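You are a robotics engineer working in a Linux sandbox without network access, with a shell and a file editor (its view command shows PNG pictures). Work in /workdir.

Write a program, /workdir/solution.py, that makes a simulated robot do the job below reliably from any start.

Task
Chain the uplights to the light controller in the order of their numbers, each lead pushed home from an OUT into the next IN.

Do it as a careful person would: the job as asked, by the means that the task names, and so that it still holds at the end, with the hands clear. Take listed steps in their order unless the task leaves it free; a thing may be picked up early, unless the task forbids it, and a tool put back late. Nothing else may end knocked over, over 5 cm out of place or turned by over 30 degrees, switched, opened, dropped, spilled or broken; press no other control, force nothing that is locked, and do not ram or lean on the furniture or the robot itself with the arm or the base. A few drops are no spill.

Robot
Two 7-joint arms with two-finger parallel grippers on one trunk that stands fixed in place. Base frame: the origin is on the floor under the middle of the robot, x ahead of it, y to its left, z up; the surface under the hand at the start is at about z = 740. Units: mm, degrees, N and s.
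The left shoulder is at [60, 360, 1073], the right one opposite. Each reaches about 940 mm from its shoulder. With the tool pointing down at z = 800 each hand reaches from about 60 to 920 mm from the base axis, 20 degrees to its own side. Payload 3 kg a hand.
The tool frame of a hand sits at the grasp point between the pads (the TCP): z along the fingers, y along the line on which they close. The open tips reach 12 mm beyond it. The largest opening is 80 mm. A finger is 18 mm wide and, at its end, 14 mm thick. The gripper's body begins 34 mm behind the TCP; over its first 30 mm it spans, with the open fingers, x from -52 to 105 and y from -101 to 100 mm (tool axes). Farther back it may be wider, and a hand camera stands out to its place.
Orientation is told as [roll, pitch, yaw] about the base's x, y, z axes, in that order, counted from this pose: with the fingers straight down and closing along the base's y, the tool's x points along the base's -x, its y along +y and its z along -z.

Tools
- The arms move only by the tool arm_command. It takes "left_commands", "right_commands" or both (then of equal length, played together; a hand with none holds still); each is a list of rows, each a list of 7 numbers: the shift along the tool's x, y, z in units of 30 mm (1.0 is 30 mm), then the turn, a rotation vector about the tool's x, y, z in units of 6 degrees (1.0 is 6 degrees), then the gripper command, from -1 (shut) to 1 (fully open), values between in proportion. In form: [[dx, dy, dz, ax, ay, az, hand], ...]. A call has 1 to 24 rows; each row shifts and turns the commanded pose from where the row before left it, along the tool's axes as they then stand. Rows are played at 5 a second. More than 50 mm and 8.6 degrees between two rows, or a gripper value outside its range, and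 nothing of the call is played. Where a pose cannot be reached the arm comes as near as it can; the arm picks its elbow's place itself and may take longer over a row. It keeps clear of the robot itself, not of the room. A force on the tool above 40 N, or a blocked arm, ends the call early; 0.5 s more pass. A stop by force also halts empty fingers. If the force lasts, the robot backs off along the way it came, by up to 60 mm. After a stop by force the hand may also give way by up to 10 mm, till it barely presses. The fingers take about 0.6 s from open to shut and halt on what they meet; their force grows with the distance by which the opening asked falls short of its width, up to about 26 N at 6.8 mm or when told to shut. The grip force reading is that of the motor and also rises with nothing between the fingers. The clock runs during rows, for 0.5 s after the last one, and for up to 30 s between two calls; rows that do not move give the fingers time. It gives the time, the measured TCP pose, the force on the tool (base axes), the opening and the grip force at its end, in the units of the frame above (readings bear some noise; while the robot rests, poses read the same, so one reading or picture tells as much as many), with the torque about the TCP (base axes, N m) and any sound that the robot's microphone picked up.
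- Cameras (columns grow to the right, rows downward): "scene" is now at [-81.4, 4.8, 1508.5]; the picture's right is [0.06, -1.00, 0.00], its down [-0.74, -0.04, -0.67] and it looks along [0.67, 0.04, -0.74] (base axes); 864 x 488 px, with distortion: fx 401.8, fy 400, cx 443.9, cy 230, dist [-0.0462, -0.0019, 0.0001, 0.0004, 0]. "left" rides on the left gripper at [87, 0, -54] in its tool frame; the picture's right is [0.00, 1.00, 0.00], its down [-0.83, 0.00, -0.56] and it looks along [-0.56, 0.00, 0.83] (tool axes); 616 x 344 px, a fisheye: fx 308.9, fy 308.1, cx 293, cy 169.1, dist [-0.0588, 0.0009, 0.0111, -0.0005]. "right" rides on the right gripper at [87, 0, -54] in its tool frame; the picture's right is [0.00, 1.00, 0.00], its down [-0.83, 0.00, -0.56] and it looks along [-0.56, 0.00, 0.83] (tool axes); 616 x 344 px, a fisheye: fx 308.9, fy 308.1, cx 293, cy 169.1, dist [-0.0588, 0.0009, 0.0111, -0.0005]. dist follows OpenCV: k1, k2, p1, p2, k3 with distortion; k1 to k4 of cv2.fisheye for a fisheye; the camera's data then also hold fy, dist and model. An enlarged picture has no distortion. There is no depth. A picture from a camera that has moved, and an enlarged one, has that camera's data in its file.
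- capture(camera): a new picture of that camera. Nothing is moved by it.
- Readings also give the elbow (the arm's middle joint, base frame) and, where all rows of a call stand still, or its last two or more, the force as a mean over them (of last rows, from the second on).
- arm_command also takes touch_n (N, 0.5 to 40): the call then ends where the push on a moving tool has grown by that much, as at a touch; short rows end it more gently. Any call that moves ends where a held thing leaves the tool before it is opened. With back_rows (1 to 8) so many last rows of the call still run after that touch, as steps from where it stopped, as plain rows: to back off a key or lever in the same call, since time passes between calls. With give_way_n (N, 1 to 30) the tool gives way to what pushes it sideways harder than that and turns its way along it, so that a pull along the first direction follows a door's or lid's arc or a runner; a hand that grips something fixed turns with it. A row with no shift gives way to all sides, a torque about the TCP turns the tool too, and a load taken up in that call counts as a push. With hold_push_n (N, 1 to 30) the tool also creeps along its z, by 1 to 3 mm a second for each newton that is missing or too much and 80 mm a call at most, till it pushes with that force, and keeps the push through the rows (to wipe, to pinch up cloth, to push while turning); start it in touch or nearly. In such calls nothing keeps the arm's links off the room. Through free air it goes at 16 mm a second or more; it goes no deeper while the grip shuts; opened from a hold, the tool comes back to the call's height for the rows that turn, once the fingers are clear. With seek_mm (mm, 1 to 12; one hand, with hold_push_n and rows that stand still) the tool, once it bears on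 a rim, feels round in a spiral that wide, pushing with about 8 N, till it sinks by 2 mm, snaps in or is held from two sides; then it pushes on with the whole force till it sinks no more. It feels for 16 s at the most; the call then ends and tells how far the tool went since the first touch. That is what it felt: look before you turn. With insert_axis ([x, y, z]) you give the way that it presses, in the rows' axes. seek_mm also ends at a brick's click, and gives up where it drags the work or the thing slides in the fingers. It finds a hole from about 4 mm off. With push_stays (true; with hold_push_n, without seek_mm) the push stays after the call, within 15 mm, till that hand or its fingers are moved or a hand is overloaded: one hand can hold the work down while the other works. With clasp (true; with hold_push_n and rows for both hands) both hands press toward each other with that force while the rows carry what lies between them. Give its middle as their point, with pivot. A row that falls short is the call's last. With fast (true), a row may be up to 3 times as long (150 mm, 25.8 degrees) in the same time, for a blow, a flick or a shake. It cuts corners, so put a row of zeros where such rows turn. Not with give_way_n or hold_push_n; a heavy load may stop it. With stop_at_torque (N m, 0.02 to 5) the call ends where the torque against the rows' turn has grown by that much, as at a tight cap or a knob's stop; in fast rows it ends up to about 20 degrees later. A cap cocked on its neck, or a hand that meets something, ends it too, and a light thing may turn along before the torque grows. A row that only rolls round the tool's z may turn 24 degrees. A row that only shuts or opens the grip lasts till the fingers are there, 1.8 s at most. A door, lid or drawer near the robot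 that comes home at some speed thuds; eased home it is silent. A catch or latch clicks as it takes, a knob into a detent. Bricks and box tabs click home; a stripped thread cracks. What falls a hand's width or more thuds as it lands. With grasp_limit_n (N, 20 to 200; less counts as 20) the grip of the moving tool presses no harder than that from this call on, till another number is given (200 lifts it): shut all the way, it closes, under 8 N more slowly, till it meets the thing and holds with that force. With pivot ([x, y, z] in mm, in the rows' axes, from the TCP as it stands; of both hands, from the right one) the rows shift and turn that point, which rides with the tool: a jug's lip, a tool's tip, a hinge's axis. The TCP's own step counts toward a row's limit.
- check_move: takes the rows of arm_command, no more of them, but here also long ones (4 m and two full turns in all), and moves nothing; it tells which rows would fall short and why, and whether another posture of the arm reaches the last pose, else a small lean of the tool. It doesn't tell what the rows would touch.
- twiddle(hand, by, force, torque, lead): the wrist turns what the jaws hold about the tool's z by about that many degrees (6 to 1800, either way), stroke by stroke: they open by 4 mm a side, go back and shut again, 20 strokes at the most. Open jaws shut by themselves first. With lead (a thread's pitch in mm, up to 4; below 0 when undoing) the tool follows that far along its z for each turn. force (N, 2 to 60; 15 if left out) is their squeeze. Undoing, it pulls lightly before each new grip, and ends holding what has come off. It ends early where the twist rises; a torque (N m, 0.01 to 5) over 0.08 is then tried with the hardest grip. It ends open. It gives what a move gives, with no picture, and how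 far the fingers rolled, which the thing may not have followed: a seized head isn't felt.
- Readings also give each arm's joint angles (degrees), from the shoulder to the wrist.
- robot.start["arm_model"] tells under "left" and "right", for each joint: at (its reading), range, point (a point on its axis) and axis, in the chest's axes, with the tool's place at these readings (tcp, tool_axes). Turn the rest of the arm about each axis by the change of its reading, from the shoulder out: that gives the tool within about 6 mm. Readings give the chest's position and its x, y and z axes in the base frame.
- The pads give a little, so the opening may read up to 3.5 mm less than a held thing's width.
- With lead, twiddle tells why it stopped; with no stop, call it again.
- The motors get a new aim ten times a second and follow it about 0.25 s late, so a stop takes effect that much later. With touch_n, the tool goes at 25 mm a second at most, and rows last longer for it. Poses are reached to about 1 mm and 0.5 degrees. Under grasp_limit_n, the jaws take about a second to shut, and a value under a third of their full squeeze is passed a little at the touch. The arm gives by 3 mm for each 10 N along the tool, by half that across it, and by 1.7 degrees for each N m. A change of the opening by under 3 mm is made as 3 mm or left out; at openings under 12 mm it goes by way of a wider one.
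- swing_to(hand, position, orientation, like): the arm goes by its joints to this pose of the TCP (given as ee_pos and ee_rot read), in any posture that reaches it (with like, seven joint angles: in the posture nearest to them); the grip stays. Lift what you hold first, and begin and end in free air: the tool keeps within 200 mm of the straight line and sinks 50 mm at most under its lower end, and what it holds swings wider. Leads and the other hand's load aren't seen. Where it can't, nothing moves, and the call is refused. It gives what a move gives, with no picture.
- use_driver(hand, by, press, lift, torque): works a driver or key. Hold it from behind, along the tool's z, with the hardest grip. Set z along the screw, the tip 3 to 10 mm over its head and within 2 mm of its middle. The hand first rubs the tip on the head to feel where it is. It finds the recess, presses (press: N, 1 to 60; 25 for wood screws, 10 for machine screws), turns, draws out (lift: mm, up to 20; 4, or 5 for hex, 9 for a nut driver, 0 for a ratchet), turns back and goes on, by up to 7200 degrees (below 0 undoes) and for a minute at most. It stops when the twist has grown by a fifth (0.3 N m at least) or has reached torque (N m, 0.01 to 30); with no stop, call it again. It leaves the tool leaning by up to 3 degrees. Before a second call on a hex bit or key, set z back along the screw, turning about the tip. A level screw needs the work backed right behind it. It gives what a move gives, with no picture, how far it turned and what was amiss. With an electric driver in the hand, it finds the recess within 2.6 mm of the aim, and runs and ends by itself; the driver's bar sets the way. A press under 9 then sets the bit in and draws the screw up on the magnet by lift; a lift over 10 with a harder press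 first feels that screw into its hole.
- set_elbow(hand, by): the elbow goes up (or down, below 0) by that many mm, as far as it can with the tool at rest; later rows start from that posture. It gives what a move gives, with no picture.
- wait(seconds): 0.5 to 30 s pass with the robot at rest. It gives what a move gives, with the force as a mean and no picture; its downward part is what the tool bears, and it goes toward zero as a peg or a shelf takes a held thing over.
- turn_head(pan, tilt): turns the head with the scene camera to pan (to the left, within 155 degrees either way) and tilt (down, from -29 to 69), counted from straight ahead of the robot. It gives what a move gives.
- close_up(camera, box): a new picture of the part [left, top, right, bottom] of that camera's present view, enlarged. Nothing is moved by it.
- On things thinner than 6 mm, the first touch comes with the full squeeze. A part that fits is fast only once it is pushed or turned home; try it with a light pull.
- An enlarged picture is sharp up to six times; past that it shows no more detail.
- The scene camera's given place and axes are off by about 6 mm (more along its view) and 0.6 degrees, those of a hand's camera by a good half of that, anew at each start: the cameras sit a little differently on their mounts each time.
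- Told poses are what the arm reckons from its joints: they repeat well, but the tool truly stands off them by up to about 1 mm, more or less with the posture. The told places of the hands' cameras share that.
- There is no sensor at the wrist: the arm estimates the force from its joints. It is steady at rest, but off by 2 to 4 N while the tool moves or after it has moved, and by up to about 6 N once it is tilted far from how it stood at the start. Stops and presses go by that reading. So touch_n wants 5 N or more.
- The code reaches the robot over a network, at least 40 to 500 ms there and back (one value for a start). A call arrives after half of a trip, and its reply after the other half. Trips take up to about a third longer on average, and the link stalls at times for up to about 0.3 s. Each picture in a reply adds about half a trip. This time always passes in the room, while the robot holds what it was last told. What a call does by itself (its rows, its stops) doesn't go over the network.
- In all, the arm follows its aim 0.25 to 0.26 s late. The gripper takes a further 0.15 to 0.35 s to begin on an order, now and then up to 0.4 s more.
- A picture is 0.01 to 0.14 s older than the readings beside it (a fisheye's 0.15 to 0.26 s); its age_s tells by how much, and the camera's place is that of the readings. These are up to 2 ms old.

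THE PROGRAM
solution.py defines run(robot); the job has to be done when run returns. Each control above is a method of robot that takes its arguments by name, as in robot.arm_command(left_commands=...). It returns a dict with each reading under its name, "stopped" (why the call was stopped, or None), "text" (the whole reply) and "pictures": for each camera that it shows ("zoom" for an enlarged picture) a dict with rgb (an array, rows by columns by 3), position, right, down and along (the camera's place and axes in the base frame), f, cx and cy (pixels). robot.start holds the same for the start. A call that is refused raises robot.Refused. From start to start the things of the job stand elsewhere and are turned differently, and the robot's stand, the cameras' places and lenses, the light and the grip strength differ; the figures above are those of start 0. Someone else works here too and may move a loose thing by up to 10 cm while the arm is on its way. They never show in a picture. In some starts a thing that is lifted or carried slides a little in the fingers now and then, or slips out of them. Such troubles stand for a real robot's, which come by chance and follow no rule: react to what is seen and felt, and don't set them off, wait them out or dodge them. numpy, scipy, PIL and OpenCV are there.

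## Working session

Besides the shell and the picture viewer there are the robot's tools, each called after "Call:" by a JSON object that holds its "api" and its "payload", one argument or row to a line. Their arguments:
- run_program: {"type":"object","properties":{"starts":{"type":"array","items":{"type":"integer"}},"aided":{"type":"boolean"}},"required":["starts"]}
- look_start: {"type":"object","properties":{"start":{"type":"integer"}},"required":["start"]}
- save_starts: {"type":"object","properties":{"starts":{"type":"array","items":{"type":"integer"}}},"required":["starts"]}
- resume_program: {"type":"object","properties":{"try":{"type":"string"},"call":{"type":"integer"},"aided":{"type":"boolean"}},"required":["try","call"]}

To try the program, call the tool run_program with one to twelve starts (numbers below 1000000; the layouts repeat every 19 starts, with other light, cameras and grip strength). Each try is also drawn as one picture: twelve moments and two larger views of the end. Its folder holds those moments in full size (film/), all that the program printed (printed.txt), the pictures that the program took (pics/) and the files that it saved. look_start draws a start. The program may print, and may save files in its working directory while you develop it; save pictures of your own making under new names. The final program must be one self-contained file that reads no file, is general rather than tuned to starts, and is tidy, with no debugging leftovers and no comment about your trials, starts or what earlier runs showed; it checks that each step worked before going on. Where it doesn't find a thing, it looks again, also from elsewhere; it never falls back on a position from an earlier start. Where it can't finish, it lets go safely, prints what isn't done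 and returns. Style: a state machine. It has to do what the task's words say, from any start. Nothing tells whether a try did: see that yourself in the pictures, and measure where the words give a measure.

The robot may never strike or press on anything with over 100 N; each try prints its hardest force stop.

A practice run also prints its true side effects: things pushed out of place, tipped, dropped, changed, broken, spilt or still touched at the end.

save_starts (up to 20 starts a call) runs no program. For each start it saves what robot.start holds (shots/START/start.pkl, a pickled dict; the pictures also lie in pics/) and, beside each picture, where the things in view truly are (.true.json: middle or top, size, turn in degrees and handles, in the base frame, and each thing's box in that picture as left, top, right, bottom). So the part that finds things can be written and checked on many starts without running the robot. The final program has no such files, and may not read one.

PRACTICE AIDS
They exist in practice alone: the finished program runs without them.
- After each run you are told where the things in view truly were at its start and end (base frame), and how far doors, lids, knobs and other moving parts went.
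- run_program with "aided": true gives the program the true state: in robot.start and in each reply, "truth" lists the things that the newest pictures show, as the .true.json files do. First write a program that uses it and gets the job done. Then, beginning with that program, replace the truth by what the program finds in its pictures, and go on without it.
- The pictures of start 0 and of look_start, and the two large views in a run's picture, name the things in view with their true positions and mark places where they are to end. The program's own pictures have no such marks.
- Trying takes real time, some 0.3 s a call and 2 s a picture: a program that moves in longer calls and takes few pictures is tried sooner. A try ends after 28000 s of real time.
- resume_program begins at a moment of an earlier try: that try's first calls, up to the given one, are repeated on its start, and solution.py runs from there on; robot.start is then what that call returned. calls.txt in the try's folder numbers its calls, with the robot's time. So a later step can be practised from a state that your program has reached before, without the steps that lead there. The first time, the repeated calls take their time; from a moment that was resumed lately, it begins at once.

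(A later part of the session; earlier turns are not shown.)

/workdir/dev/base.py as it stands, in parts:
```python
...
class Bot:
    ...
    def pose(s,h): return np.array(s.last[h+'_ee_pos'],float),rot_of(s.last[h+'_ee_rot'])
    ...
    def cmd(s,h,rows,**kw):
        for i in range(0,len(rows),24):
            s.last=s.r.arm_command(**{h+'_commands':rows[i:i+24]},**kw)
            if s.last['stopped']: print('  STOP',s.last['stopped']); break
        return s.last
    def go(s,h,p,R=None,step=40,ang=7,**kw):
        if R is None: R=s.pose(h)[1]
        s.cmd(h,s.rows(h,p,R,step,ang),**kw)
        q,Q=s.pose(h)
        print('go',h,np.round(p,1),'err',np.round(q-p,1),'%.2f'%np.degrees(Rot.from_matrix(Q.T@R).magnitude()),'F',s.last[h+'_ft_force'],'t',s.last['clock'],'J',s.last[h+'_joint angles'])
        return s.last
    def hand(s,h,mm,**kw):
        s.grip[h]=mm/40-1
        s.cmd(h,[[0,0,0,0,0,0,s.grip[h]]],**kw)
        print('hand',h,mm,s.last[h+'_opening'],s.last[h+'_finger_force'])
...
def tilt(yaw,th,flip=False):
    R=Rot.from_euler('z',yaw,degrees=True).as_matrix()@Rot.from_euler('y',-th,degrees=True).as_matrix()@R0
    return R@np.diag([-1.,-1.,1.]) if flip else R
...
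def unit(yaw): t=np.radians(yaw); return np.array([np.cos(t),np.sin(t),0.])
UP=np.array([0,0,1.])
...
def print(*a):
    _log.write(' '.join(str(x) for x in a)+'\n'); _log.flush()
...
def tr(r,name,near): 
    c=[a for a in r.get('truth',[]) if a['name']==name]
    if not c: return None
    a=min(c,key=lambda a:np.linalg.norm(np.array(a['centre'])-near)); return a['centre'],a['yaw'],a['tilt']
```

```bash
cd /workdir && cat src/p1_vision.py
```

```text
"""Chain the uplights to the light controller with the three leads.

Units are mm, degrees and N. The frame of a device has its origin on the table under the middle of
its front face, x into the device and z up. A plug is told by the front of its barrel and by the
direction of its pin.
"""
import itertools

import cv2
import numpy as np
from scipy.ndimage import gaussian_filter1d, map_coordinates
from scipy.optimize import least_squares
from scipy.spatial.transform import Rotation

TABLE = 740.0
UP = np.array([0.0, 0.0, 1.0])
HANDS = ("left", "right")
SIDE = {"left": 1.0, "right": -1.0}

# The things of the job.
SOCKET_HEIGHT = 50.0
SIZE = {"uplight": (125.0, 125.0, 159.0), "controller": (140.0, 170.0, 90.0)}
PORTS = {"uplight": {"IN": 31.0, "OUT": -31.0}, "controller": {"OUT": -44.8}}
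LABEL_HEIGHT, LABEL_RADIUS = 120.7, 22.6
PIN, BARREL, BOOT, BARREL_RADIUS, CORD_RADIUS = 30.0, 32.0, 12.0, 7.25, 2.5
HUES = {"red": 0.0, "yellow": 48.0, "blue": 222.0}


# ---------------------------------------------------------------- geometry

def turn(axis, degrees):
    return Rotation.from_rotvec(np.radians(degrees) * np.asarray(axis, float)).as_matrix()


def heading(yaw):
    return np.array([np.cos(np.radians(yaw)), np.sin(np.radians(yaw)), 0.0])


def yaw_of(vector):
    return float(np.degrees(np.arctan2(vector[1], vector[0])))


def wrap(degrees):
    return (degrees + 180.0) % 360.0 - 180.0


def unit(vector):
    return vector / np.linalg.norm(vector, axis=-1, keepdims=True)


def length(vector):
    return float(np.linalg.norm(vector))


# ---------------------------------------------------------------- pictures

class View:
    """A picture with its camera. For a hand's camera, tool is the hand's pose as it was taken."""

    def __init__(self, picture, tool=None, mount=None):
        self.picture, self.tool = picture, tool
        self.rgb = picture["rgb"].astype(np.float32)
        self.bright = cv2.GaussianBlur(self.rgb.max(axis=2), (0, 0), 0.8)
        self.focal = np.array([picture["f"], picture.get("fy", picture["f"])])
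        self.centre = np.array([picture["cx"], picture["cy"]])
        self.remount(np.zeros(6) if mount is None else mount)

    def remount(self, mount):
        """Corrects the told camera by a shift and a turn in the tool's axes."""
        self.eye = np.array(self.picture["position"], float)
        self.axes = np.array([self.picture[key] for key in ("right", "down", "along")], float)
        if self.tool is not None:
            self.eye = self.eye + self.tool[1] @ mount[:3]
            self.axes = self.axes @ turn(self.tool[1] @ mount[3:], 1.0).T

    def project(self, points):
        local = (np.asarray(points, float) - self.eye) @ self.axes.T
        across = np.hypot(local[..., 0], local[..., 1]) + 1e-9
        model, k = self.picture.get("model"), self.picture.get("dist")
        if model == "fisheye":
            t = np.arctan2(across, local[..., 2])
            radius = t * np.polyval([k[3], k[2], k[1], k[0], 1.0], t * t)
        else:
            radius = across / np.maximum(local[..., 2], 1e-3)
            if model == "radial":
                radius = radius * np.polyval([k[1], k[0], 1.0], np.minimum(radius, 1.6) ** 2)
        return local[..., :2] * (radius / across)[..., None] * self.focal + self.centre

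    def shows(self, points, border=0.0):
        pixels, (height, width) = self.project(points), self.bright.shape
        return np.all((pixels >= border) & (pixels <= [width - 1 - border, height - 1 - border]), -1)

    def flat(self, points):
        """The colours at a grid of points, smoothed to the grid's pitch."""
        pixels = np.clip(self.project(points), -1e4, 1e4).astype(np.float32)
        row, column = pixels.shape[0] // 2, pixels.shape[1] // 2
        pitch = min(length(pixels[row, column + 1] - pixels[row, column]), 6.0)
        rgb = cv2.GaussianBlur(self.rgb, (0, 0), 0.4 * pitch) if pitch > 1.3 else self.rgb
        return cv2.remap(rgb, pixels[..., 0], pixels[..., 1], cv2.INTER_LINEAR,
                         borderMode=cv2.BORDER_REPLICATE)


def level_grid(x_range, y_range, z, pitch):
    x, y = np.meshgrid(np.arange(*x_range, pitch), np.arange(*y_range, pitch), indexing="ij")
    return np.stack([x, y, np.full_like(x, z, dtype=float)], axis=-1)


def match(image, template):
    """Normalised correlation, indexed by the template's middle; flat regions score nothing."""
    template = (template - template.mean(axis=(0, 1))).astype(np.float32)
    rows, columns = template.shape[:2]
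    product = cv2.filter2D(image, -1, template) if template.ndim == 2 else sum(
        cv2.filter2D(image[..., i], -1, template[..., i]) for i in range(3))
    spread = cv2.blur(image * image, (columns, rows)) - cv2.blur(image, (columns, rows)) ** 2
    spread = np.maximum(spread.reshape(*product.shape, -1).sum(axis=-1), 0.0) + 30.0
    return product / (np.sqrt(spread * rows * columns) * length(template))


def likeness(a, b):
    a, b = a - a.mean(), b - b.mean()
    return float((a * b).sum() / (length(a) * length(b) + 1e-6))


# ---------------------------------------------------------------- devices

class Device:
    def __init__(self, kind, origin, yaw, score=0.0):
        self.kind, self.origin, self.yaw, self.score = kind, np.array(origin, float), yaw, score
        self.number = 0

    def __str__(self):
        return "uplight %d" % self.number if self.kind == "uplight" else "the controller"

    @property
    def inward(self):
        return heading(self.yaw)

    @property
    def middle(self):
        depth, _, height = SIZE[self.kind]
        return self.world([depth / 2, 0.0, height / 2])

    def world(self, points):
        return np.asarray(points, float) @ turn(UP, self.yaw).T + self.origin

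    def socket(self, port):
        return self.world([0.0, PORTS[self.kind][port], SOCKET_HEIGHT])

    def moved(self, change):
        other = Device(self.kind, self.origin + change[:3], self.yaw + change[3], self.score)
        other.number = self.number
        return other

    def distance(self, points):
        """Distance of points from the case, below 0 inside it."""
        beyond = np.abs((points - self.middle) @ turn(UP, self.yaw)) - np.array(SIZE[self.kind]) / 2
        return np.linalg.norm(np.maximum(beyond, 0.0), axis=-1) + np.minimum(beyond.max(axis=-1), 0.0)

    def face(self, view, y_range, z_range, pitch):
        """The front face's brightness as one sees it from the front."""
        y, z = np.meshgrid(np.arange(*y_range, -pitch), np.arange(*z_range, -pitch))
        return view.flat(self.world(np.stack([0 * y, y, z], axis=-1))).max(axis=2), y, z


LEDS = [np.array([62.5, 0.0, 159.0]) + 30.9 * heading(angle) for angle in range(30, 360, 60)]
BUTTONS = [(np.array([56.0, 29.7 * (2 - i), 90.0]), (11.3, 11.9), colour) for i, colour in enumerate(
    [(170, 45, 40), (45, 130, 65), (40, 75, 165), (210, 210, 205), (205, 150, 30)])]
DISPLAY = (np.array([107.5, 32.3, 90.0]), (18.1, 40.8), (35, 33, 35))


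def top_template(kind, yaw, pitch):
    """What the top of a device looks like from above, round its middle."""
    reach = pitch * round((54.0 if kind == "uplight" else 62.0) / pitch)
    span = (-reach, reach + pitch / 2)
    local = level_grid(span, span, 0.0, pitch) @ turn(UP, yaw) + [SIZE[kind][0] / 2, 0.0, 0.0]
    if kind == "uplight":
        image = np.where(np.hypot(local[..., 0] - 62.5, local[..., 1]) < 53.0, 135.0, 45.0)
        for led in LEDS:
            image[np.linalg.norm((local - led)[..., :2], axis=-1) < 12.4] = 195.0
    else:
        image = np.full(local.shape, (128.0, 132.0, 143.0))
        for middle, half, colour in BUTTONS + [DISPLAY]:
            image[np.all(np.abs(local - middle)[..., :2] < half, axis=-1)] = colour
    return cv2.GaussianBlur(image.astype(np.float32), (0, 0), 0.8)


def face_template(kind, y, z):
    """The brightness of the rings, the label and the socket on a front face."""
    image = np.zeros(y.shape, np.float32)
    for offset in PORTS[kind].values():
        radius = np.hypot(y - offset, z - SOCKET_HEIGHT)
        image += (np.abs(radius - 11.0) < 1.3) if kind == "uplight" else (radius > 12.0)
    if kind == "uplight":
        radius = np.hypot(y, z - LABEL_HEIGHT)
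        image += np.where(radius < 13.0, 0.5, radius < LABEL_RADIUS)
    return cv2.GaussianBlur(image, (0, 0), 1.0)


def face_score(view, device):
    span = ((56.0, -57.0), (148.0, 30.0)) if device.kind == "uplight" else ((-20.0, -70.0), (66.0, 28.0))
    image, y, z = device.face(view, *span, 2.0)
    return likeness(image, face_template(device.kind, y, z))


def find_devices(view, kind, x_range=(480.0, 1100.0), y_range=(-680.0, 680.0), count=3):
    """Devices of one kind whose top the view shows, best first."""
    pitch, (depth, _, height) = 2.5, SIZE[kind]
    grid = level_grid(x_range, y_range, TABLE + height, pitch)
    image = view.flat(grid)
    image = image.mean(axis=2) if kind == "uplight" else image
    yaws = np.arange(-30.0, 30.0, 7.5) if kind == "uplight" else np.arange(-50.0, 51.0, 5.0)
    scores = np.stack([match(image, top_template(kind, yaw, pitch)) for yaw in yaws])
    best = np.where(view.shows(grid, 5.0), scores.max(axis=0), -1.0)
    found = []
    for _ in range(count + 2):
        at = np.unravel_index(best.argmax(), best.shape)
        if best[at] < 0.45:
            break
        foot, yaw = grid[at] - height * UP, yaws[scores[:, at[0], at[1]].argmax()]
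        turns = np.arange(-60.0, 61.0, 2.0) if kind == "uplight" else [yaw]
        choices = [Device(kind, foot - depth / 2 * heading(angle), angle) for angle in turns]
        faces = [face_score(view, choice) for choice in choices]
        device = choices[int(np.argmax(faces))]
        device.score = float(best[at]) + max(faces)
        if max(faces) > 0.3:
            found.append(device)
        best[np.linalg.norm(grid - grid[at], axis=-1) < 90.0] = -1.0
    return sorted(found, key=lambda device: -device.score)[:count]


DIGITS = {
    1: [[(-8, 8), (1, 13), (1, -13)], [(-8, -12.5), (9, -12.5)]],
    2: [[(-7.5, 7), (-5, 11.5), (0, 13), (5, 11.5), (7.5, 7), (5, 1.5), (-5, -6.5), (-8, -12.5), (8.5, -12.5)]],
    3: [[(-7.5, 8), (-4, 12), (1, 13), (6, 11), (7, 6), (4, 1.5), (-2, 0.5), (5, -1), (8, -6),
         (6, -11), (0, -13), (-5, -11.5), (-8, -7)]],
}


def digit_scores(view, device):
    """How much the label of an uplight looks like each number."""
    image, _, _ = device.face(view, (22.0, -22.5), (LABEL_HEIGHT + 24.0, LABEL_HEIGHT - 24.5), 1.0)
    scores = {}
    for number, strokes in DIGITS.items():
        drawn = np.full((4 * 35, 4 * 27), 255, np.uint8)
        lines = [np.int32([(54 + 4 * x, 70 - 4 * z) for x, z in stroke]) for stroke in strokes]
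        cv2.polylines(drawn, lines, False, 0, 20)
        template = cv2.GaussianBlur(cv2.resize(drawn, (27, 35), interpolation=cv2.INTER_AREA), (0, 0), 1.0)
        scores[number] = float(cv2.matchTemplate(image, np.float32(template), cv2.TM_CCOEFF_NORMED).max())
    return scores


# ---------------------------------------------------------------- plugs on the table

def colourfulness(rgb, colour):
    """From 0 to 1: how surely each pixel has a lead's colour. The picture is white-balanced."""
    hue, saturation, value = cv2.split(cv2.cvtColor(np.float32(rgb), cv2.COLOR_RGB2HSV))
    chroma = saturation * value / (value + 12.0)
    near = np.clip((26.0 - np.abs(wrap(hue - HUES[colour]))) / 8.0, 0.0, 1.0)
    return near * np.clip((chroma - 0.15) / 0.35, 0.0, 1.0)


def balanced(rgb):
    """The picture with its prevailing light grey made neutral."""
    pixels = rgb.reshape(-1, 3)[::7]
    high, low = pixels.max(axis=1), pixels.min(axis=1)
    grey = pixels[(high - low < 0.3 * high) & (high >= np.median(high))]
    tint = np.median(grey / grey.mean(axis=1, keepdims=True), axis=0) if len(grey) > 50 else np.ones(3)
    return np.float32(rgb / tint)


class Plug:
    def __init__(self, colour, front, axis, score=0.0):
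        self.colour, self.front, self.axis, self.score = colour, np.array(front, float), axis, score

    @property
    def yaw(self):
        return yaw_of(self.axis)

    @property
    def middle(self):
        return self.at(-BARREL / 2)

    @property
    def tail(self):
        return self.at(-BARREL - BOOT)

    def at(self, along):
        return self.front + np.multiply.outer(along, self.axis)


def barrel_filter(yaw, pitch):
    """Weights that answer to a barrel with bare table beside and before it."""
    span = (-pitch * round(30.0 / pitch), pitch * (round(30.0 / pitch) + 0.5))
    along, across, _ = np.abs(np.moveaxis(level_grid(span, span, 0.0, pitch) @ turn(UP, yaw), -1, 0))
    core = (along < 15.0) & (across < 6.5)
    flank = (along < 15.0) & (across > 10.0) & (across < 16.0)
    ends = (along > 20.0) & (along < 26.0) & (across < 8.0)
    return np.float32(core / core.sum() - 0.7 * flank / flank.sum() - 0.5 * ends / ends.sum())


def hidden(view, points, devices):
    """Which of the points lie in a device or behind one."""
    mask = np.zeros(points.shape[:-1], bool)
    for device in devices:
        frame, half = turn(UP, device.yaw), np.array(SIZE[device.kind]) / 2
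        start, ray = (view.eye - device.middle) @ frame, (points - view.eye) @ frame + 1e-9
        near, far = (-half - start) / ray, (half - start) / ray
        enter, leave = np.minimum(near, far).max(axis=-1), np.maximum(near, far).min(axis=-1)
        mask |= (enter < leave) & (enter < 1.0) & (leave > 0.0)
    return mask


def find_plugs(view, colour, x_range, y_range, devices, pitch=1.5, height=BARREL_RADIUS):
    """Plugs of one colour that lie in this part of the table, best first."""
    grid = level_grid(x_range, y_range, TABLE + height, pitch)
    image = balanced(view.flat(grid))
    seen = view.shows(grid) & ~hidden(view, grid, devices)
    colours = colourfulness(image, colour) * seen
    yaws = np.arange(0.0, 180.0, 7.5)
    scores = np.stack([cv2.filter2D(colours, -1, barrel_filter(yaw, pitch)) for yaw in yaws])
    best, found = scores.max(axis=0), []
    for _ in range(4):
        at = np.unravel_index(best.argmax(), best.shape)
        if best[at] < 0.4:
            break
        axis = heading(yaws[scores[:, at[0], at[1]].argmax()])

        def mean(layer, stretch):
            cells = (grid[at] + np.outer(stretch, axis) - grid[0, 0])[:, :2] / pitch
            return float(map_coordinates(layer, cells.T, order=1, mode="nearest").mean())

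        shade = image.max(axis=2) / np.median(image.max(axis=2))
        boot, cord = np.arange(20.0, 27.0), np.arange(31.0, 44.0)
        forward = mean(shade, boot) - mean(shade, -boot) + mean(colours, -cord) - mean(colours, cord)
        axis = axis if forward > 0 else -axis
        found.append(Plug(colour, grid[at] + BARREL / 2 * axis, axis, float(best[at])))
        best[np.linalg.norm(grid - grid[at], axis=-1) < 14.0] = -1.0
        best[np.linalg.norm(np.cross(grid - grid[at], axis), axis=-1)
             + 0.2 * np.abs((grid - grid[at]) @ axis) < 11.0] = -1.0
    return found
```

```bash
cd /workdir && cat dev/base.py && cat dev/m3.py && cat dev/t3.py
```

```text
import numpy as np, cv2, pickle, time
from scipy.spatial.transform import Rotation as Rot
R0=np.diag([-1.,1.,-1.])
def rot_of(rpy): return Rot.from_euler('xyz',rpy,degrees=True).as_matrix()@R0
def rpy_of(R): return Rot.from_matrix(R@R0).as_euler('xyz',degrees=True)
class Bot:
    def __init__(s,robot):
        s.r=robot; s.last=robot.start; s.grip={h:min(1,s.last[h+'_opening']/40-1) for h in('left','right')}
    def pose(s,h): return np.array(s.last[h+'_ee_pos'],float),rot_of(s.last[h+'_ee_rot'])
    def rows(s,h,p,R,step=40,ang=7,n=None):
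        p0,Ra=s.pose(h)
        rv=Rot.from_matrix(Ra.T@R).as_rotvec()
        d=np.array(p)-p0
        n=n or max(1,int(np.ceil(max(np.linalg.norm(d)/step,np.degrees(np.linalg.norm(rv))/ang))))
        out=[]
        for i in range(n):
            Ri=Ra@Rot.from_rotvec(rv*i/n).as_matrix()
            out.append([*(Ri.T@d/n/30),*(np.degrees(rv)/n/6),s.grip[h]])
        return [[float(v) for v in r] for r in out]
    def cmd(s,h,rows,**kw):
        for i in range(0,len(rows),24):
            s.last=s.r.arm_command(**{h+'_commands':rows[i:i+24]},**kw)
            if s.last['stopped']: print('  STOP',s.last['stopped']); break
        return s.last
    def go(s,h,p,R=None,step=40,ang=7,**kw):
        if R is None: R=s.pose(h)[1]
        s.cmd(h,s.rows(h,p,R,step,ang),**kw)
        q,Q=s.pose(h)
        print('go',h,np.round(p,1),'err',np.round(q-p,1),'%.2f'%np.degrees(Rot.from_matrix(Q.T@R).magnitude()),'F',s.last[h+'_ft_force'],'t',s.last['clock'],'J',s.last[h+'_joint angles'])
        return s.last
    def hand(s,h,mm,**kw):
        s.grip[h]=mm/40-1
        s.cmd(h,[[0,0,0,0,0,0,s.grip[h]]],**kw)
        print('hand',h,mm,s.last[h+'_opening'],s.last[h+'_finger_force'])
def save(name,pic):
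    cv2.imwrite(name+'.png',pic['rgb'][:,:,::-1]); pickle.dump(pic,open(name+'.pkl','wb'))
def proj(c,P):
    P=np.atleast_2d(P)-c['position']; v=np.stack([P@c['right'],P@c['down'],P@c['along']],1)
    x=v[:,:2]/v[:,2:]; r=np.linalg.norm(x,axis=1)+1e-12; m=c.get('model')
    if m=='fisheye':
        t=np.arctan2(np.linalg.norm(v[:,:2],axis=1),v[:,2]); k=c['dist']
        x=v[:,:2]/np.linalg.norm(v[:,:2],axis=1)[:,None]*(t*(1+k[0]*t**2+k[1]*t**4+k[2]*t**6+k[3]*t**8))[:,None]
    elif m=='radial':
        k=c['dist']; x=x*(1+k[0]*r**2+k[1]*r**4)[:,None]
    return x*[c['f'],c.get('fy',c['f'])]+[c['cx'],c['cy']]
def zoom(b,cam,pic,P,w):
    u,v=proj(pic,P)[0]; H,W=pic['rgb'].shape[:2]; h=min(w,H)
    u=np.clip(u,w/2,W-w/2); v=np.clip(v,h/2,H-h/2)
    return b.r.close_up(camera=cam,box=[float(u-w/2),float(v-h/2),float(u+w/2),float(v+h/2)])['pictures']['zoom']
def tilt(yaw,th,flip=False):
    R=Rot.from_euler('z',yaw,degrees=True).as_matrix()@Rot.from_euler('y',-th,degrees=True).as_matrix()@R0
    return R@np.diag([-1.,-1.,1.]) if flip else R
def cap(b,cam): return b.r.capture(camera=cam)['pictures'][cam]
def unit(yaw): t=np.radians(yaw); return np.array([np.cos(t),np.sin(t),0.])
UP=np.array([0,0,1.])
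def look_pose(eye,target,up=UP):
    """tool pose that puts the hand camera at eye, looking at target; the fingers lie on the side 'up'"""
    a=np.array(target,float)-eye; a/=np.linalg.norm(a)
    d=np.array(up,float)-a*(a@up); d/=np.linalg.norm(d); r=np.cross(d,a)
    C=np.array([[0,1,0],[-.8272,0,-.5618],[-.5618,0,.8272]])
    R=np.stack([r,d,a],1)@C
    return np.array(eye)-R@np.array([87,0,-54.]),R
_log=open('log.txt','w')
def print(*a):
    _log.write(' '.join(str(x) for x in a)+'\n'); _log.flush()
def extra(r): return [l for l in r['text'].split('\n') if not l.startswith(('left_','right_','chest','head','clock','left joints','right joints'))]
def tr(r,name,near): 
    c=[a for a in r.get('truth',[]) if a['name']==name]
    if not c: return None
    a=min(c,key=lambda a:np.linalg.norm(np.array(a['centre'])-near)); return a['centre'],a['yaw'],a['tilt']
__name__='x'
exec(open('dev/m1.py').read())
import builtins; print=builtins.print
from scipy.optimize import least_squares
from scipy.ndimage import map_coordinates, gaussian_filter1d
L=lambda n:pickle.load(open(f'runs/008_start0/{n}.pkl','rb'))
pics=[L('c%d'%i) for i in range(14)]
for c in pics: c['g']=cv2.GaussianBlur(c['rgb'].max(2).astype(np.float32),(0,0),.8)
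def fix(c,e,d=np.zeros(3)):
    R=c['tool'][1]; Q=Rot.from_rotvec(R@np.radians(e[3:6])).as_matrix(); o=dict(c)
    o['position']=c['position']+R@e[:3]+d
    for k in('right','down','along'): o[k]=Q@c[k]
    return o
A=np.linspace(0,2*np.pi,36,endpoint=False)
def circ(c,r,pol,top=False):
    N=np.stack([np.cos(A),np.sin(A),0*A] if top else [0*A,np.cos(A),np.sin(A)],1); return np.array(c)+r*N,pol*N
def rect(cx,cy,z,hx,hy,pol):
    P=[];N=[]
    for s in(-1,1):
        for t in np.linspace(-.7,.7,7):
            P+=[[cx+s*hx,cy+t*hy,z],[cx+t*hx,cy+s*hy,z]];N+=[[s*pol,0,0],[0,s*pol,0]]
    return np.array(P,float),np.array(N,float)
G=dict(ux=653.,uy=86.,uyaw=7.,sp=31.3,sz=50.,ro=12.1,ri=10.1,lz=121.5,lr=22.8,ly=0.,ledx=60.,ledz=159.,ledR=31.3,ledr=12.6,
       cx=662.,cy=292.,cyaw=0.,csy=-45.,csz=50.,csr=12.,bx=58.,bs=30.,bhx=11.3,bhy=12.,tz=90.,dx=110.,dy=32.,dhx=18.3,dhy=41.)
K=list(G)
def model(g,i):
    if i<6:
        m=[]
        if i<5:
            for s in(1,-1): m+=[circ([0,s*g['sp'],g['sz']],g['ro'],-1),circ([0,s*g['sp'],g['sz']],g['ri'],1)]
        m+=[circ([0,g['ly'],g['lz']],g['lr'],-1)]
        if i in(3,4,5):
            for a in np.radians(np.arange(30,390,60)): m+=[circ([g['ledx']+g['ledR']*np.cos(a),g['ledR']*np.sin(a),g['ledz']],g['ledr'],-1,True)]
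        o=[g['ux'],g['uy'],740]; yaw=g['uyaw']
    else:
        m=[]
        if i<10: m+=[circ([0,g['csy'],g['csz']],g['csr'],1)]
        if i>6:
            for k in range(-2,3): m+=[rect(g['bx'],k*g['bs'],g['tz'],g['bhx'],g['bhy'],1)]
            m+=[rect(g['dx'],g['dy'],g['tz'],g['dhx'],g['dhy'],1)]
        o=[g['cx'],g['cy'],740]; yaw=g['cyaw']
    R=Rot.from_euler('z',yaw,degrees=True).as_matrix()
    return np.vstack([a for a,b in m])@R.T+o,np.vstack([b for a,b in m])@R.T
def measure(c,P,N,w):
    ts=np.linspace(-w,w,41); q=proj(c,(P[:,None]+ts[:,None]*N[:,None]).reshape(-1,3)).reshape(len(P),41,2)
    v=map_coordinates(c['g'],[q[...,1],q[...,0]],order=1,cval=np.nan); d=np.gradient(v,axis=1)
    ok=np.isfinite(d).all(1); d=np.nan_to_num(d); d=gaussian_filter1d(d,1,axis=1); k=d.argmax(1); ok&=(k>0)&(k<40)&(d.max(1)*40/2/w>8)
    k=np.clip(k,1,39); i=np.arange(len(P)); a,b,e=d[i,k-1],d[i,k],d[i,k+1]; t=ts[k]+(ts[1]-ts[0])*.5*(a-e)/(a-2*b+e-1e-9)
    return t,ok
x=np.r_[np.zeros(6),[G[k] for k in K],np.zeros(33)]
def un(x): return x[:6],dict(zip(K,x[6:6+len(K)])),x[6+len(K):].reshape(-1,3)
for w in(4,3,2,1.2,1):
    e,g,D=un(x); obs=[]
    for i in range(11):
        c=fix(pics[i],e,D[i]); P,N=model(g,i); t,ok=measure(c,P,N,w)
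        q=proj(c,P+t[:,None]*N); T=np.cross(N,[1,0,0]); 
        fn=np.where((np.abs(N[:,2])<1e-9)[:,None]&(P[:,2:]>828.)&((i>5)|(P[:,2:]>890)),[[0,0,1.]],[unit(g['uyaw'] if i<6 else g['cyaw'])])
        T=np.cross(N,fn); tq=proj(c,P+.1*T)-proj(c,P); nq=tq[:,::-1]*[1,-1]; nq/=np.linalg.norm(nq,axis=1)[:,None]+1e-12
        obs.append((q,nq,ok))
    def res(x,split=False):
        e,g,D=un(x); r=[]
        for i,(q,nq,ok) in enumerate(obs):
            r.append((((proj(fix(pics[i],e,D[i]),model(g,i)[0])-q)*nq).sum(1))[ok])
        if split: return r
        return np.concatenate(r+[e[:3]/3,e[3:]/.35,D.ravel()/.3])
    x=least_squares(res,x,loss='soft_l1',f_scale=.5,max_nfev=15).x
    print(w,[round(float(np.median(abs(r))),2) for r in res(x,True)],[len(r) for r in res(x,True)])
e,g,D=un(x); print(e.round(2)); print({k:round(float(v),2) for k,v in g.items()}); print(D.round(2).tolist())
t=-26
cv2.imwrite('v/a.png',np.hstack([ortho(fix(pics[i],e),[577,227,747.5],unit(t+90),unit(t),(-15,15),(-42,42),10,2) for i in(11,12,13)]))
__name__='x'
exec(open('dev/t2.py').read())
parts=[(box((-9,9),(-91,91),(-102,-45),5),10),(box((-50,-30),(-15,15),(-82,-49)),2),(box((87,97),(-6,6),(-74,-62)),10),(box((0,0.1),(0,.1),(-260,-150),20),44)]
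H=np.vstack([p for p,r in parts]); Rr=np.concatenate([np.full(len(p),r) for p,r in parts])
for th,Dg in((28,29.5),(28,44),(33,44)):
  print('theta',th,'D',Dg)
  for i,(T,P) in LAY.items():
    if len(T)<4: continue
    D=[Device(*t) for t in T]; line=''
    for k,port in((0,'OUT'),(2,'IN'),(2,'OUT'),(1,'IN'),(1,'OUT'),(3,'IN')):
        res=[]
        for roll in sorted(range(-48,49,3),key=abs):
            p,R=pose(D[k].socket(port),D[k].inward,th,roll,Dg); W=H@R.T+p
            c=min([(d.distance(W)-Rr).min() for d in D if d is not D[k]]+[(W[:,2]-Rr).min()-740]); res.append((c,roll))
        ok=[r for r in res if r[0]>=6]; b=ok[0] if ok else max(res)
        line+=' %4d@%3d'%b if b[1] or b[0]<6 else '    .    '
    if '@' in line: print('%2d'%i,line)
```

View /workdir/start0/pics/000_scene.png

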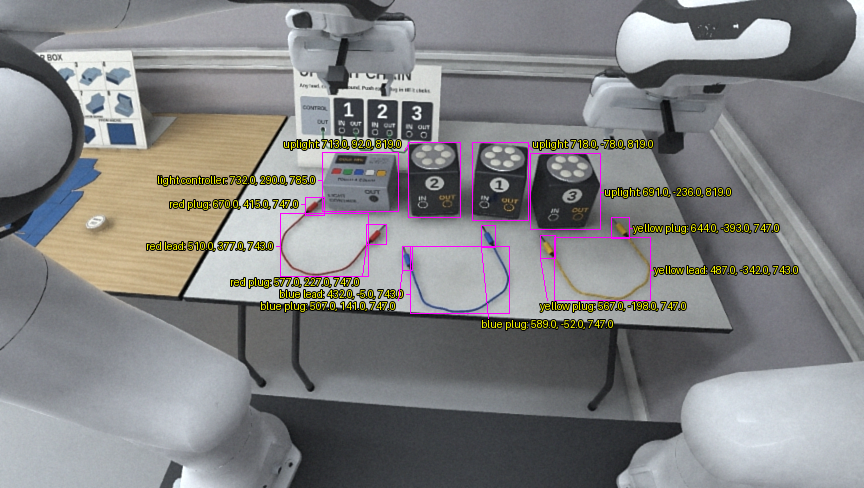

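```bash
cd /workdir && cat dev/e2.py dev/e3.py dev/e5.py dev/t2.py dev/mont.py dev/m1.py dev/t1.py; cat runs/010_start0/log.txt | cut -c1-220 | head -60; ls runs/010_start0 runs/010_start0/film
```

```text
def run(robot):
    b=Bot(robot)
    u=unit(23); c=np.array([589,-52,747.5]); R=tilt(23,30)
    g=c-19*u; g[2]=755.5
    b.go('left',[450,350,1050]); b.hand('right',36)
    b.go('right',g-20*u+60*UP,R)
    p=cap(b,'right'); save('a0',p); save('a0z',zoom(b,'right',p,c,200))
    b.go('right',g,R,step=15)
    p=cap(b,'right'); save('a1',p)
    b.hand('right',0)
    print(b.last['text'])
    p=cap(b,'right'); save('a2',p); save('a2z',zoom(b,'right',p,c,150))
    b.go('right',g-40*u+50*UP,R,step=15)
    n=unit(-6); S=np.array([718,-78,790])-62.5*n-31*unit(84)
    R=tilt(-6,30)
    b.go('right',S-90*n+8*UP,R,step=15)
    p=cap(b,'right'); save('a3',p); save('a3z',zoom(b,'right',p,S,150))
    e,Q=look_pose(S-60*n+[0,260,90],S-60*n)
    b.go('left',e+[0,0,100],Q); b.go('left',e,Q)
    p=cap(b,'left'); save('a4',p); save('a4z',zoom(b,'left',p,S-60*n,150))
    p=cap(b,'scene'); save('a5',p); save('a5z',zoom(b,'scene',p,S-60*n,150))
    print(b.last['truth'])
def run(robot):
    b=Bot(robot); b.grip['right']=-1
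    n=unit(-6); l=unit(84); S=np.array([718,-78,790])-62.5*n-31*l
    R=tilt(-6,30); h='right'
    def st(tag,r):
        p,Q=b.pose(h); F=np.array(r['right_ft_force'])
        print(tag,'at %.1f lat %.1f z %.1f'%((S-p)@n,(p-S)@l,p[2]),'F %.1f %.1f %.1f'%(F@n,F@l,F[2]),r['right_opening'],r['right_finger_force'],tr(r,'blue plug',S),tr(r,'uplight',S+62*n),r.get('heard'),(r['stopped'] or '')[:14])
    def push(mm,step,f):
        p,Q=b.pose(h); k=int(round(mm/step))
        b.last=robot.arm_command(right_commands=[[*map(float,Q.T@n*step/30),0,0,0,b.grip[h]]]*k,touch_n=f); return b.last
    for dy,dz in((1.2,0),(-1.2,0),(2.2,0),(-2.2,0),(3.2,0),(0,2.0)):
        for _ in range(2): b.go(h,S-62*n+(8.6+dz)*UP+(dy+.3)*l,R,step=10)
        st('start %s %s'%(dy,dz),b.last)
        st('  in',push(26,1.3,9))
        if dz: break
        p,Q=b.pose(h); b.go(h,p-22*n,Q,step=4)
    b.hand(h,22); st('open',b.last)
    p,Q=b.pose(h)
    c=cap(b,'left'); save('b0',zoom(b,'left',c,S-30*n,120))
    f=np.array(tr(b.last,'blue plug',S)[0])+7*n
    b.go(h,f-(32+14)*n+(790+6-f[2])*UP,R,step=6)
    b.hand(h,0); st('shut',b.last)
    c=cap(b,'left'); save('b1',zoom(b,'left',c,S-30*n,120))
    for k in range(3):
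        st('push',push(9,1,16))
        if b.last.get('heard') or b.last['stopped']: break
    c=cap(b,'left'); save('b2',zoom(b,'left',c,S-30*n,120))
def run(robot):
    b=Bot(robot)
    b.go('right',[430,-420,1080],tilt(0,0))
    b.hand('left',14)
    # views of the left hand from the right hand's camera
    P=np.array([520,60,1000.]); b.go('left',P,tilt(90,0))
    T=P+[0,0,70]
    e,Q=look_pose(T+[0,-380,0],T); b.go('right',e,Q); b.cmd('right',[[0]*6+[1]]*2)
    for k,yaw in enumerate((90,0,-90)):
        b.go('left',P,tilt(yaw,0)); b.cmd('left',[[0]*6+[b.grip['left']]]*2)
        c=cap(b,'right'); z=zoom(b,'right',c,T,210); z['tool']=b.pose('left'); save('h%d'%k,z)
    b.go('right',[430,-420,1080],tilt(0,0))
    # support of the hand against the table
    for th,roll,P in((28,0,[560,520]),(0,0,[560,520]),(28,35,[560,520]),(28,-35,[560,490]),(28,50,[560,520]),(28,-50,[560,490]),(0,60,[560,520])):
        R=Rot.from_euler('x',roll,degrees=True).as_matrix()@tilt(0,th)
        h=740+max(16,100*np.sin(np.radians(abs(roll)))-20*np.cos(np.radians(roll)))
        b.go('left',[*P,900],R); b.go('left',[*P,h+6],R)
        p,Q=b.pose('left')
        r=b.cmd('left',[[*(Q.T@-UP*1/30),0,0,0,b.grip['left']]]*24,touch_n=6)
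        print('SUPPORT',th,roll,np.round(b.pose('left')[0][2]-740,1),r['left_ft_force'],r['left_ft_torque'],r['left_ee_rot'])
        b.go('left',[*P,900],R)
    b.last=robot.turn_head(pan=-40,tilt=35); save('s0',cap(b,'scene'))
import sys,pickle,time,os; sys.path.insert(0,'dev')
exec(open('src/p1_vision.py').read())
from lay import layout
if not os.path.exists('dev/layouts.pkl'):
  out={}
  for i in range(19):
    s=pickle.load(open(f'shots/{i}/start.pkl','rb')); v=View(s['pictures']['scene'])
    dev,pl,_,_=layout(i)
    D=[d for d in sorted(find_devices(v,'controller',count=1)+find_devices(v,'uplight'),key=lambda d:-d.middle[1]) if d.score>1.3]
    P=[p for c in HUES for p in find_plugs(v,c,(330,950),(-650,680),D)[:2]]
    offs=[np.array(a['centre'])-p.at(-7) for p in P for a in pl if np.hypot(*(np.array(a['centre'])-p.at(-7))[:2])<35 and a['name'].startswith(p.colour)]
    off=np.mean(offs,0)*[1,1,0]
    T=[('uplight' if a['name']=='uplight' else 'controller',np.array([*a['centre'][:2],740])-heading(a['yaw']+90)*a['size'][1]/2,a['yaw']+90) for a in dev]
    for d in D:
        if not any(length(t[1]-d.origin)<60 for t in T): T.append((d.kind,d.origin+off,d.yaw))
    T.sort(key=lambda t:-t[1][1])
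    out[i]=(T,[(a['name'].split()[0],np.array(a['centre'])+7*heading(a['yaw']+90),a['yaw']+90) for a in pl])
  pickle.dump(out,open('dev/layouts.pkl','wb'))
LAY=pickle.load(open('dev/layouts.pkl','rb'))
def box(x,y,z,s=6):
    g=np.stack(np.meshgrid(*[np.linspace(a,b,max(2,int((b-a)/s)+1)) for a,b in(x,y,z)],indexing='ij'),-1).reshape(-1,3)
    return g[(np.isclose(g,[x[0],y[0],z[0]])|np.isclose(g,[x[1],y[1],z[1]])).any(1)]
H=np.vstack([box((-24,24),(-101,101),(-125,-35)),box((-52,-28),(-21,21),(-84,-48)),box((80,105),(-13,13),(-80,-56)),box((-44,44),(-44,44),(-260,-108),12)])
R0=np.diag([-1.,1,-1])
def pose(front,axis,th,roll,D=29.5):
    R=turn(axis,roll)@turn(UP,yaw_of(axis))@turn([0,1,0],-th)@R0
    return front-D*axis+turn(axis,roll)@UP*9,R
if __name__=='__main__':
  for i,(T,P) in LAY.items():
    if len(T)<4: print(i,'incomplete'); continue
    D=[Device(*t) for t in T]; line=''
    for k,port in((0,'OUT'),(2,'IN'),(2,'OUT'),(1,'IN'),(1,'OUT'),(3,'IN')):
        res=[]
        for roll in sorted(range(-45,46,3),key=abs):
            p,R=pose(D[k].socket(port),D[k].inward,28,roll); W=H@R.T+p
            c=min([d.distance(W).min() for d in D if d is not D[k]]+[W[:,2].min()-740]); res.append((c,roll))
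        ok=[r for r in res if r[0]>=7]; b=ok[0] if ok else max(res)
        line+=' %4d@%3d'%b if b[1] or b[0]<7 else '    .    '
    line+='  | pick:'
    for c,f,y in sorted(P,key=lambda p:(list(HUES).index(p[0])*2%3,-p[1][1])):
        p,R=pose(f,heading(y),28,0); W=H@R.T+p; line+=' %s%d'%(c[0],min(d.distance(W).min() for d in D))
    print('%2d'%i,line)
import sys,cv2,numpy as np,os
# mont.py dir cols size names...
d,cols,sz=sys.argv[1],int(sys.argv[2]),int(sys.argv[3]); ims=[]
for n in sys.argv[4:]:
    a=cv2.imread(os.path.join(d,n if n.endswith('.png') else n+'.png'))
    s=sz/a.shape[1]; a=cv2.resize(a,None,fx=s,fy=s,interpolation=cv2.INTER_AREA if s<1 else cv2.INTER_CUBIC)[:,:sz]
    cv2.putText(a,os.path.basename(n),(4,16),0,.5,(0,255,0),1); ims.append(a)
rows=[]
for i in range(0,len(ims),cols):
    r=ims[i:i+cols]; h=max(a.shape[0] for a in r); o=np.zeros((h,cols*sz,3),np.uint8)
    for j,a in enumerate(r): o[:a.shape[0],j*sz:j*sz+a.shape[1]]=a
    rows.append(o)
cv2.imwrite('/workdir/v/a.png',np.vstack(rows))
exec(open('dev/base.py').read())
L=lambda n:pickle.load(open(f'runs/003_start0/{n}.pkl','rb'))
def ortho(c,O,U,V,ur,vr,s,grid=10):
    us=np.arange(ur[0],ur[1],1/s); vs=np.arange(vr[0],vr[1],1/s)
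    uu,vv=np.meshgrid(us,vs)
    P=np.array(O)+uu.reshape(-1,1)*np.array(U)+vv.reshape(-1,1)*np.array(V)
    q=proj(c,P).astype(np.float32).reshape(*uu.shape,2)
    im=cv2.remap(np.ascontiguousarray(c['rgb'][:,:,::-1]),q[...,0],q[...,1],cv2.INTER_CUBIC)
    if grid:
      for u in range(int(np.ceil(ur[0]/grid))*grid,int(ur[1]),grid):
        x=int((u-ur[0])*s); im[::4,x]=(0,255,0); cv2.putText(im,str(u),(x-8,10),0,.33,(0,255,255))
      for v in range(int(np.ceil(vr[0]/grid))*grid,int(vr[1]),grid):
        y=int((v-vr[0])*s); im[y,::4]=(0,255,0); cv2.putText(im,str(v),(0,y+3),0,.33,(0,255,255))
    return im
if __name__=='__main__':
    a=ortho(L('r1z'),[499.8,200.5,999.8],[-1,0,0],[0,0,-1],(-90,130),(-220,30),2.6,20)
    t=np.radians(-26)
    b=ortho(L('l1z'),[577,227,747.5],[-np.sin(t),np.cos(t),0],[np.cos(t),np.sin(t),0],(-20,20),(-45,45),650/90,5)
    t=np.radians(7); n=np.array([np.cos(t),np.sin(t),0]); r=np.array([np.sin(t),-np.cos(t),0])
    c=ortho(L('l2z'),np.array([713,92,740])-62.5*n,r,[0,0,-1],(-70,70),(-120,10),5,10)
    d=ortho(L('l3z'),[732-70,290,740],[0,-1,0],[0,0,-1],(-100,100),(-100,30),5,10)
    cv2.imwrite('v/a.png',np.hstack([a[:650],b[:650],c[:650]]));cv2.imwrite('v/b.png',d)
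import sys,pickle,time; sys.path.insert(0,'dev')
exec(open('src/p1_vision.py').read())
from lay import layout
out={}
for i in range(19):
    s=pickle.load(open(f'shots/{i}/start.pkl','rb')); v=View(s['pictures']['scene']); t=time.time()
    dev,pl,_,_=layout(i)
    D=sorted(find_devices(v,'controller',count=1)+find_devices(v,'uplight'),key=lambda d:-d.middle[1])
    line=''; o=[]
    for d in D:
        m=[a for a in dev if np.hypot(*(np.array(a['centre'])-d.middle)[:2])<50]
        sc=digit_scores(v,d) if d.kind=='uplight' else {0:0,-1:0}
        k=sorted(sc,key=lambda n:-sc[n])
        line+=' %s%d(%.2f/%.2f) %.1f'%(d.kind[0],k[0],sc[k[0]],sc[k[1]],d.score)+(' e%d,%d,%d|'%(*(d.middle-m[0]['centre'])[:2],d.yaw-m[0]['yaw']-90) if m else ' |')
    P=[p for c in HUES for p in find_plugs(v,c,(330,950),(-650,680),D)]
    l2=''
    for p in P:
        m=[a for a in pl if np.hypot(*(np.array(a['centre'])-p.at(-7))[:2])<35 and a['name'].startswith(p.colour)]
        l2+=' %s%.2f'%(p.colour[0],p.score)+(':%d,%d'%(np.hypot(*(np.array(m[0]['centre'])-p.at(-7))[:2]),wrap(p.yaw-m[0]['yaw']-90)) if m else ':FALSE%s'%p.front[:2].round())
    print(i,line,'\n    ',l2,'%.1fs'%(time.time()-t))
go right [591.1 -94.3 798.6] err [ 0.  -0.6 -0.3] 0.20 F [0.2, 0.1, 2.5] t 20.9 J [64.0, 39.4, -36.7, 130.0, -16.9, -6.2, 62.0]
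go right [591.1 -94.3 798.6] err [-0.2  0.7 -0.3] 0.20 F [1.0, -1.8, 2.5] t 21.7 J [64.2, 39.4, -36.7, 129.9, -16.9, -6.1, 62.0]
start 1.2 0 at 62.3 lat 2.2 z 798.3 F 1.2 -1.7 2.5 13.7 26.1 ([611.0, -97.0, 790.0], -96.0, 90) ([718.0, -78.0, 819.0], -96.0, 0) None 
  in at 46.0 lat 1.0 z 797.6 F -0.6 -4.2 2.5 13.7 25.7 ([627.0, -99.0, 789.0], -97.0, 91) ([718.0, -78.0, 819.0], -96.0, 0) None stopped in row
go right [585.1 -94.2 797.6] err [ 0.2  1.  -0.2] 0.20 F [1.4, -1.6, 2.4] t 27.2 J [65.4, 39.4, -37.3, 130.8, -16.2, -6.5, 62.0]
go right [590.8 -96.7 798.6] err [-0.   0.1  0.1] 0.20 F [1.7, 0.2, 2.3] t 28.0 J [64.0, 39.3, -36.8, 130.3, -16.5, -6.4, 61.4]
go right [590.8 -96.7 798.6] err [0.1 0.2 0.1] 0.37 F [0.9, -1.1, 2.0] t 28.8 J [64.7, 39.5, -37.3, 130.2, -16.4, -5.9, 61.4]
start -1.2 0 at 62.0 lat -0.7 z 798.7 F 1.0 -1.0 2.0 13.7 26.0 ([611.0, -100.0, 790.0], -96.0, 92) ([718.0, -78.0, 819.0], -96.0, 0) None 
  in at 39.5 lat 0.1 z 798.1 F 0.2 2.0 1.6 13.7 26.1 ([633.0, -101.0, 789.0], -96.0, 91) ([718.0, -78.0, 819.0], -96.0, 0) None stopped in row
go right [591.4 -95.8 798.1] err [ 0.3 -1.5 -1.1] 0.51 F [0.8, 0.3, 5.1] t 35.4 J [64.1, 39.6, -36.8, 130.1, -16.0, -6.2, 60.7]
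go right [591.2 -93.3 798.6] err [-0.6  0.7  0.5] 0.10 F [1.0, -1.4, 3.3] t 36.2 J [64.3, 39.3, -36.6, 130.0, -15.8, -6.0, 60.9]
go right [591.2 -93.3 798.6] err [ 0.3 -0.1  0.2] 0.22 F [1.1, 1.0, 3.4] t 37.0 J [63.9, 39.3, -36.4, 129.9, -15.9, -6.1, 60.7]
start 2.2 0 at 61.7 lat 2.5 z 798.8 F 1.0 1.1 3.4 13.7 26.5 ([612.0, -96.0, 790.0], -96.0, 91) ([718.0, -78.0, 819.0], -96.0, 0) None 
  in at 46.9 lat 1.4 z 798.5 F -0.9 -2.3 1.7 13.8 25.7 ([626.0, -99.0, 790.0], -97.0, 91) ([718.0, -78.0, 819.0], -96.0, 0) None stopped in row
go right [584.2 -93.7 798.5] err [0.5 0.9 0.2] 0.14 F [2.3, -0.6, 1.1] t 42.3 J [65.4, 39.1, -37.1, 131.0, -15.1, -6.5, 60.8]
go right [590.7 -97.7 798.6] err [-0.6  0.3  0.1] 0.30 F [2.1, 0.0, 3.9] t 43.1 J [64.6, 39.3, -37.0, 130.5, -15.4, -6.2, 60.3]
go right [590.7 -97.7 798.6] err [ 0.2  0.2 -0.2] 0.22 F [1.5, 0.7, 2.9] t 43.8 J [63.8, 39.2, -36.5, 130.4, -15.5, -6.6, 60.2]
start -2.2 0 at 61.9 lat -1.7 z 798.4 F 1.4 0.9 2.9 13.7 26.2 ([611.0, -101.0, 790.0], -97.0, 90) ([718.0, -78.0, 819.0], -96.0, 0) None 
  in at 57.3 lat -2.4 z 798.4 F 0.9 -1.0 1.2 13.8 26.5 ([616.0, -102.0, 790.0], -97.0, 91) ([718.0, -78.0, 819.0], -96.0, 0) None stopped in row
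go right [573.5 -96.4 798.4] err [0.4 0.4 0.1] 0.10 F [1.2, -1.7, 1.4] t 48.0 J [67.3, 38.7, -38.4, 133.2, -14.5, -7.7, 60.8]
go right [591.3 -92.3 798.6] err [-0.3 -0.1 -0.3] 0.10 F [0.4, 0.2, 1.7] t 49.0 J [64.4, 39.5, -36.4, 129.9, -14.6, -5.9, 60.0]
go right [591.3 -92.3 798.6] err [ 0.5  0.2 -0.4] 0.10 F [1.6, -2.7, 2.6] t 49.9 J [64.2, 39.6, -36.3, 129.7, -14.6, -5.8, 60.0]
start 3.2 0 at 61.5 lat 3.8 z 798.2 F 1.9 -2.5 2.6 14.0 26.5 ([612.0, -95.0, 789.0], -97.0, 90) ([718.0, -78.0, 819.0], -96.0, 0) None 
  in at 47.0 lat 2.2 z 799.1 F -0.7 -3.9 2.8 14.0 26.0 ([626.0, -99.0, 790.0], -98.0, 90) ([718.0, -78.0, 819.0], -96.0, 0) None stopped in row
go right [584.2 -92.9 799.1] err [-0.   1.2  0.2] 0.50 F [2.1, -1.9, 0.6] t 55.1 J [66.1, 39.2, -37.4, 131.0, -14.0, -5.8, 60.1]
go right [591.  -95.5 800.6] err [-0.5  0.1 -0.4] 0.44 F [0.7, -0.9, 2.9] t 55.9 J [65.3, 39.5, -37.4, 130.5, -14.1, -6.3, 59.8]
go right [591.  -95.5 800.6] err [0.9 0.2 0. ] 0.57 F [1.6, -1.7, 3.1] t 56.7 J [63.5, 38.9, -36.0, 130.3, -14.7, -6.3, 59.0]
start 0 2.0 at 61.1 lat 0.6 z 800.6 F 1.8 -1.5 3.1 14.0 25.6 ([612.0, -98.0, 791.0], -97.0, 90) ([718.0, -78.0, 819.0], -96.0, 0) None 
  in at 43.5 lat 0.3 z 800.1 F 5.7 1.5 -2.1 14.0 26.2 ([629.0, -100.0, 791.0], -96.0, 89) ([718.0, -78.0, 819.0], -96.0, 0) None stopped in row
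hand right 22 22.0 0.2
open at 43.5 lat 0.3 z 800.1 F 1.8 0.2 -0.5 22.0 0.2 ([629.0, -100.0, 789.0], -96.0, 91) ([718.0, -78.0, 819.0], -96.0, 0) None 
go right [590.2 -95.9 796. ] err [-1.4  0.2  0.5] 0.17 F [1.3, -0.8, 2.2] t 64.3 J [64.8, 39.7, -36.7, 130.5, -13.7, -6.4, 59.3]
hand right 0 7.6 26.0
shut at 64.0 lat -0.2 z 796.6 F 1.8 -1.4 2.8 7.6 26.0 ([629.0, -100.0, 789.0], -95.0, 91) ([718.0, -78.0, 819.0], -96.0, 0) None 
push at 60.2 lat 0.5 z 796.7 F -12.7 -1.3 4.5 7.4 25.6 ([633.0, -100.0, 789.0], -96.0, 91) ([718.0, -78.0, 819.0], -96.0, 0) None 
push at 57.1 lat -0.1 z 797.1 F -0.3 -3.5 3.3 7.8 25.6 ([635.0, -101.0, 789.0], -96.0, 91) ([719.0, -78.0, 819.0], -95.0, 0) None stopped in row
runs/010_start0:
b0.pkl
b0.png
b1.pkl
b1.png
b2.pkl
b2.png
calls.txt
film
film.png
log.txt
pics
printed.txt
solution.py

runs/010_start0/film:
00_20s.png
01_25s.png
02_25s.png
03_34s.png
04_41s.png
05_46s.png
06_46s.png
07_53s.png
08_61s.png
09_68s.png
10_68s.png
11_71s.png
```

```bash
cd /workdir && cat > dev/e6.py <<'EOF'
def run(robot):
    b=Bot(robot)
    T=robot.start['truth']
    b.go('left',[430,420,1080],tilt(0,0)); b.go('right',[430,-420,1080],tilt(0,0))
    T=robot.capture(camera='scene')['truth']
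    c=[a for a in T if a['name']=='light controller'][0]
    u=sorted([a for a in T if a['name']=='uplight'],key=lambda a:a['centre'][1])[0]
    for h,a,half,off in(('left',c,70,-44.8),('right',u,62.5,31)):
        b.hand(h,0)
        y=a['yaw']+90; n=unit(y); l=unit(y+90); S=np.array([*a['centre'][:2],795.])-half*n+off*l
        R=tilt(y,60)
        b.go(h,S-80*n+100*UP,R); b.go(h,S-20*n,R)
        for k in range(14):
            p,Q=b.pose(h)
            r=b.cmd(h,[[*map(float,Q.T@n*1/30),0,0,0,-1]]*2+[[0]*6+[-1]]*2)
            p,Q=b.pose(h); F=np.array(r[h+'_ft_force'])
            print(a['name'],'at %.1f'%((S-p)@n),'F %.1f %.1f %.1f'%(F@n,F@l,F[2]),tr(r,a['name'],a['centre']))
        b.go(h,S-80*n+100*UP,R)
        for x in (470,430,400):
            b.go(h,[x,150 if h=='left' else -150,800],tilt(0,28))
        b.go(h,[430,420 if h=='left' else -420,1080],tilt(0,0))
EOF
cat dev/base.py dev/e6.py > solution.py
```

```text
(no output)
```

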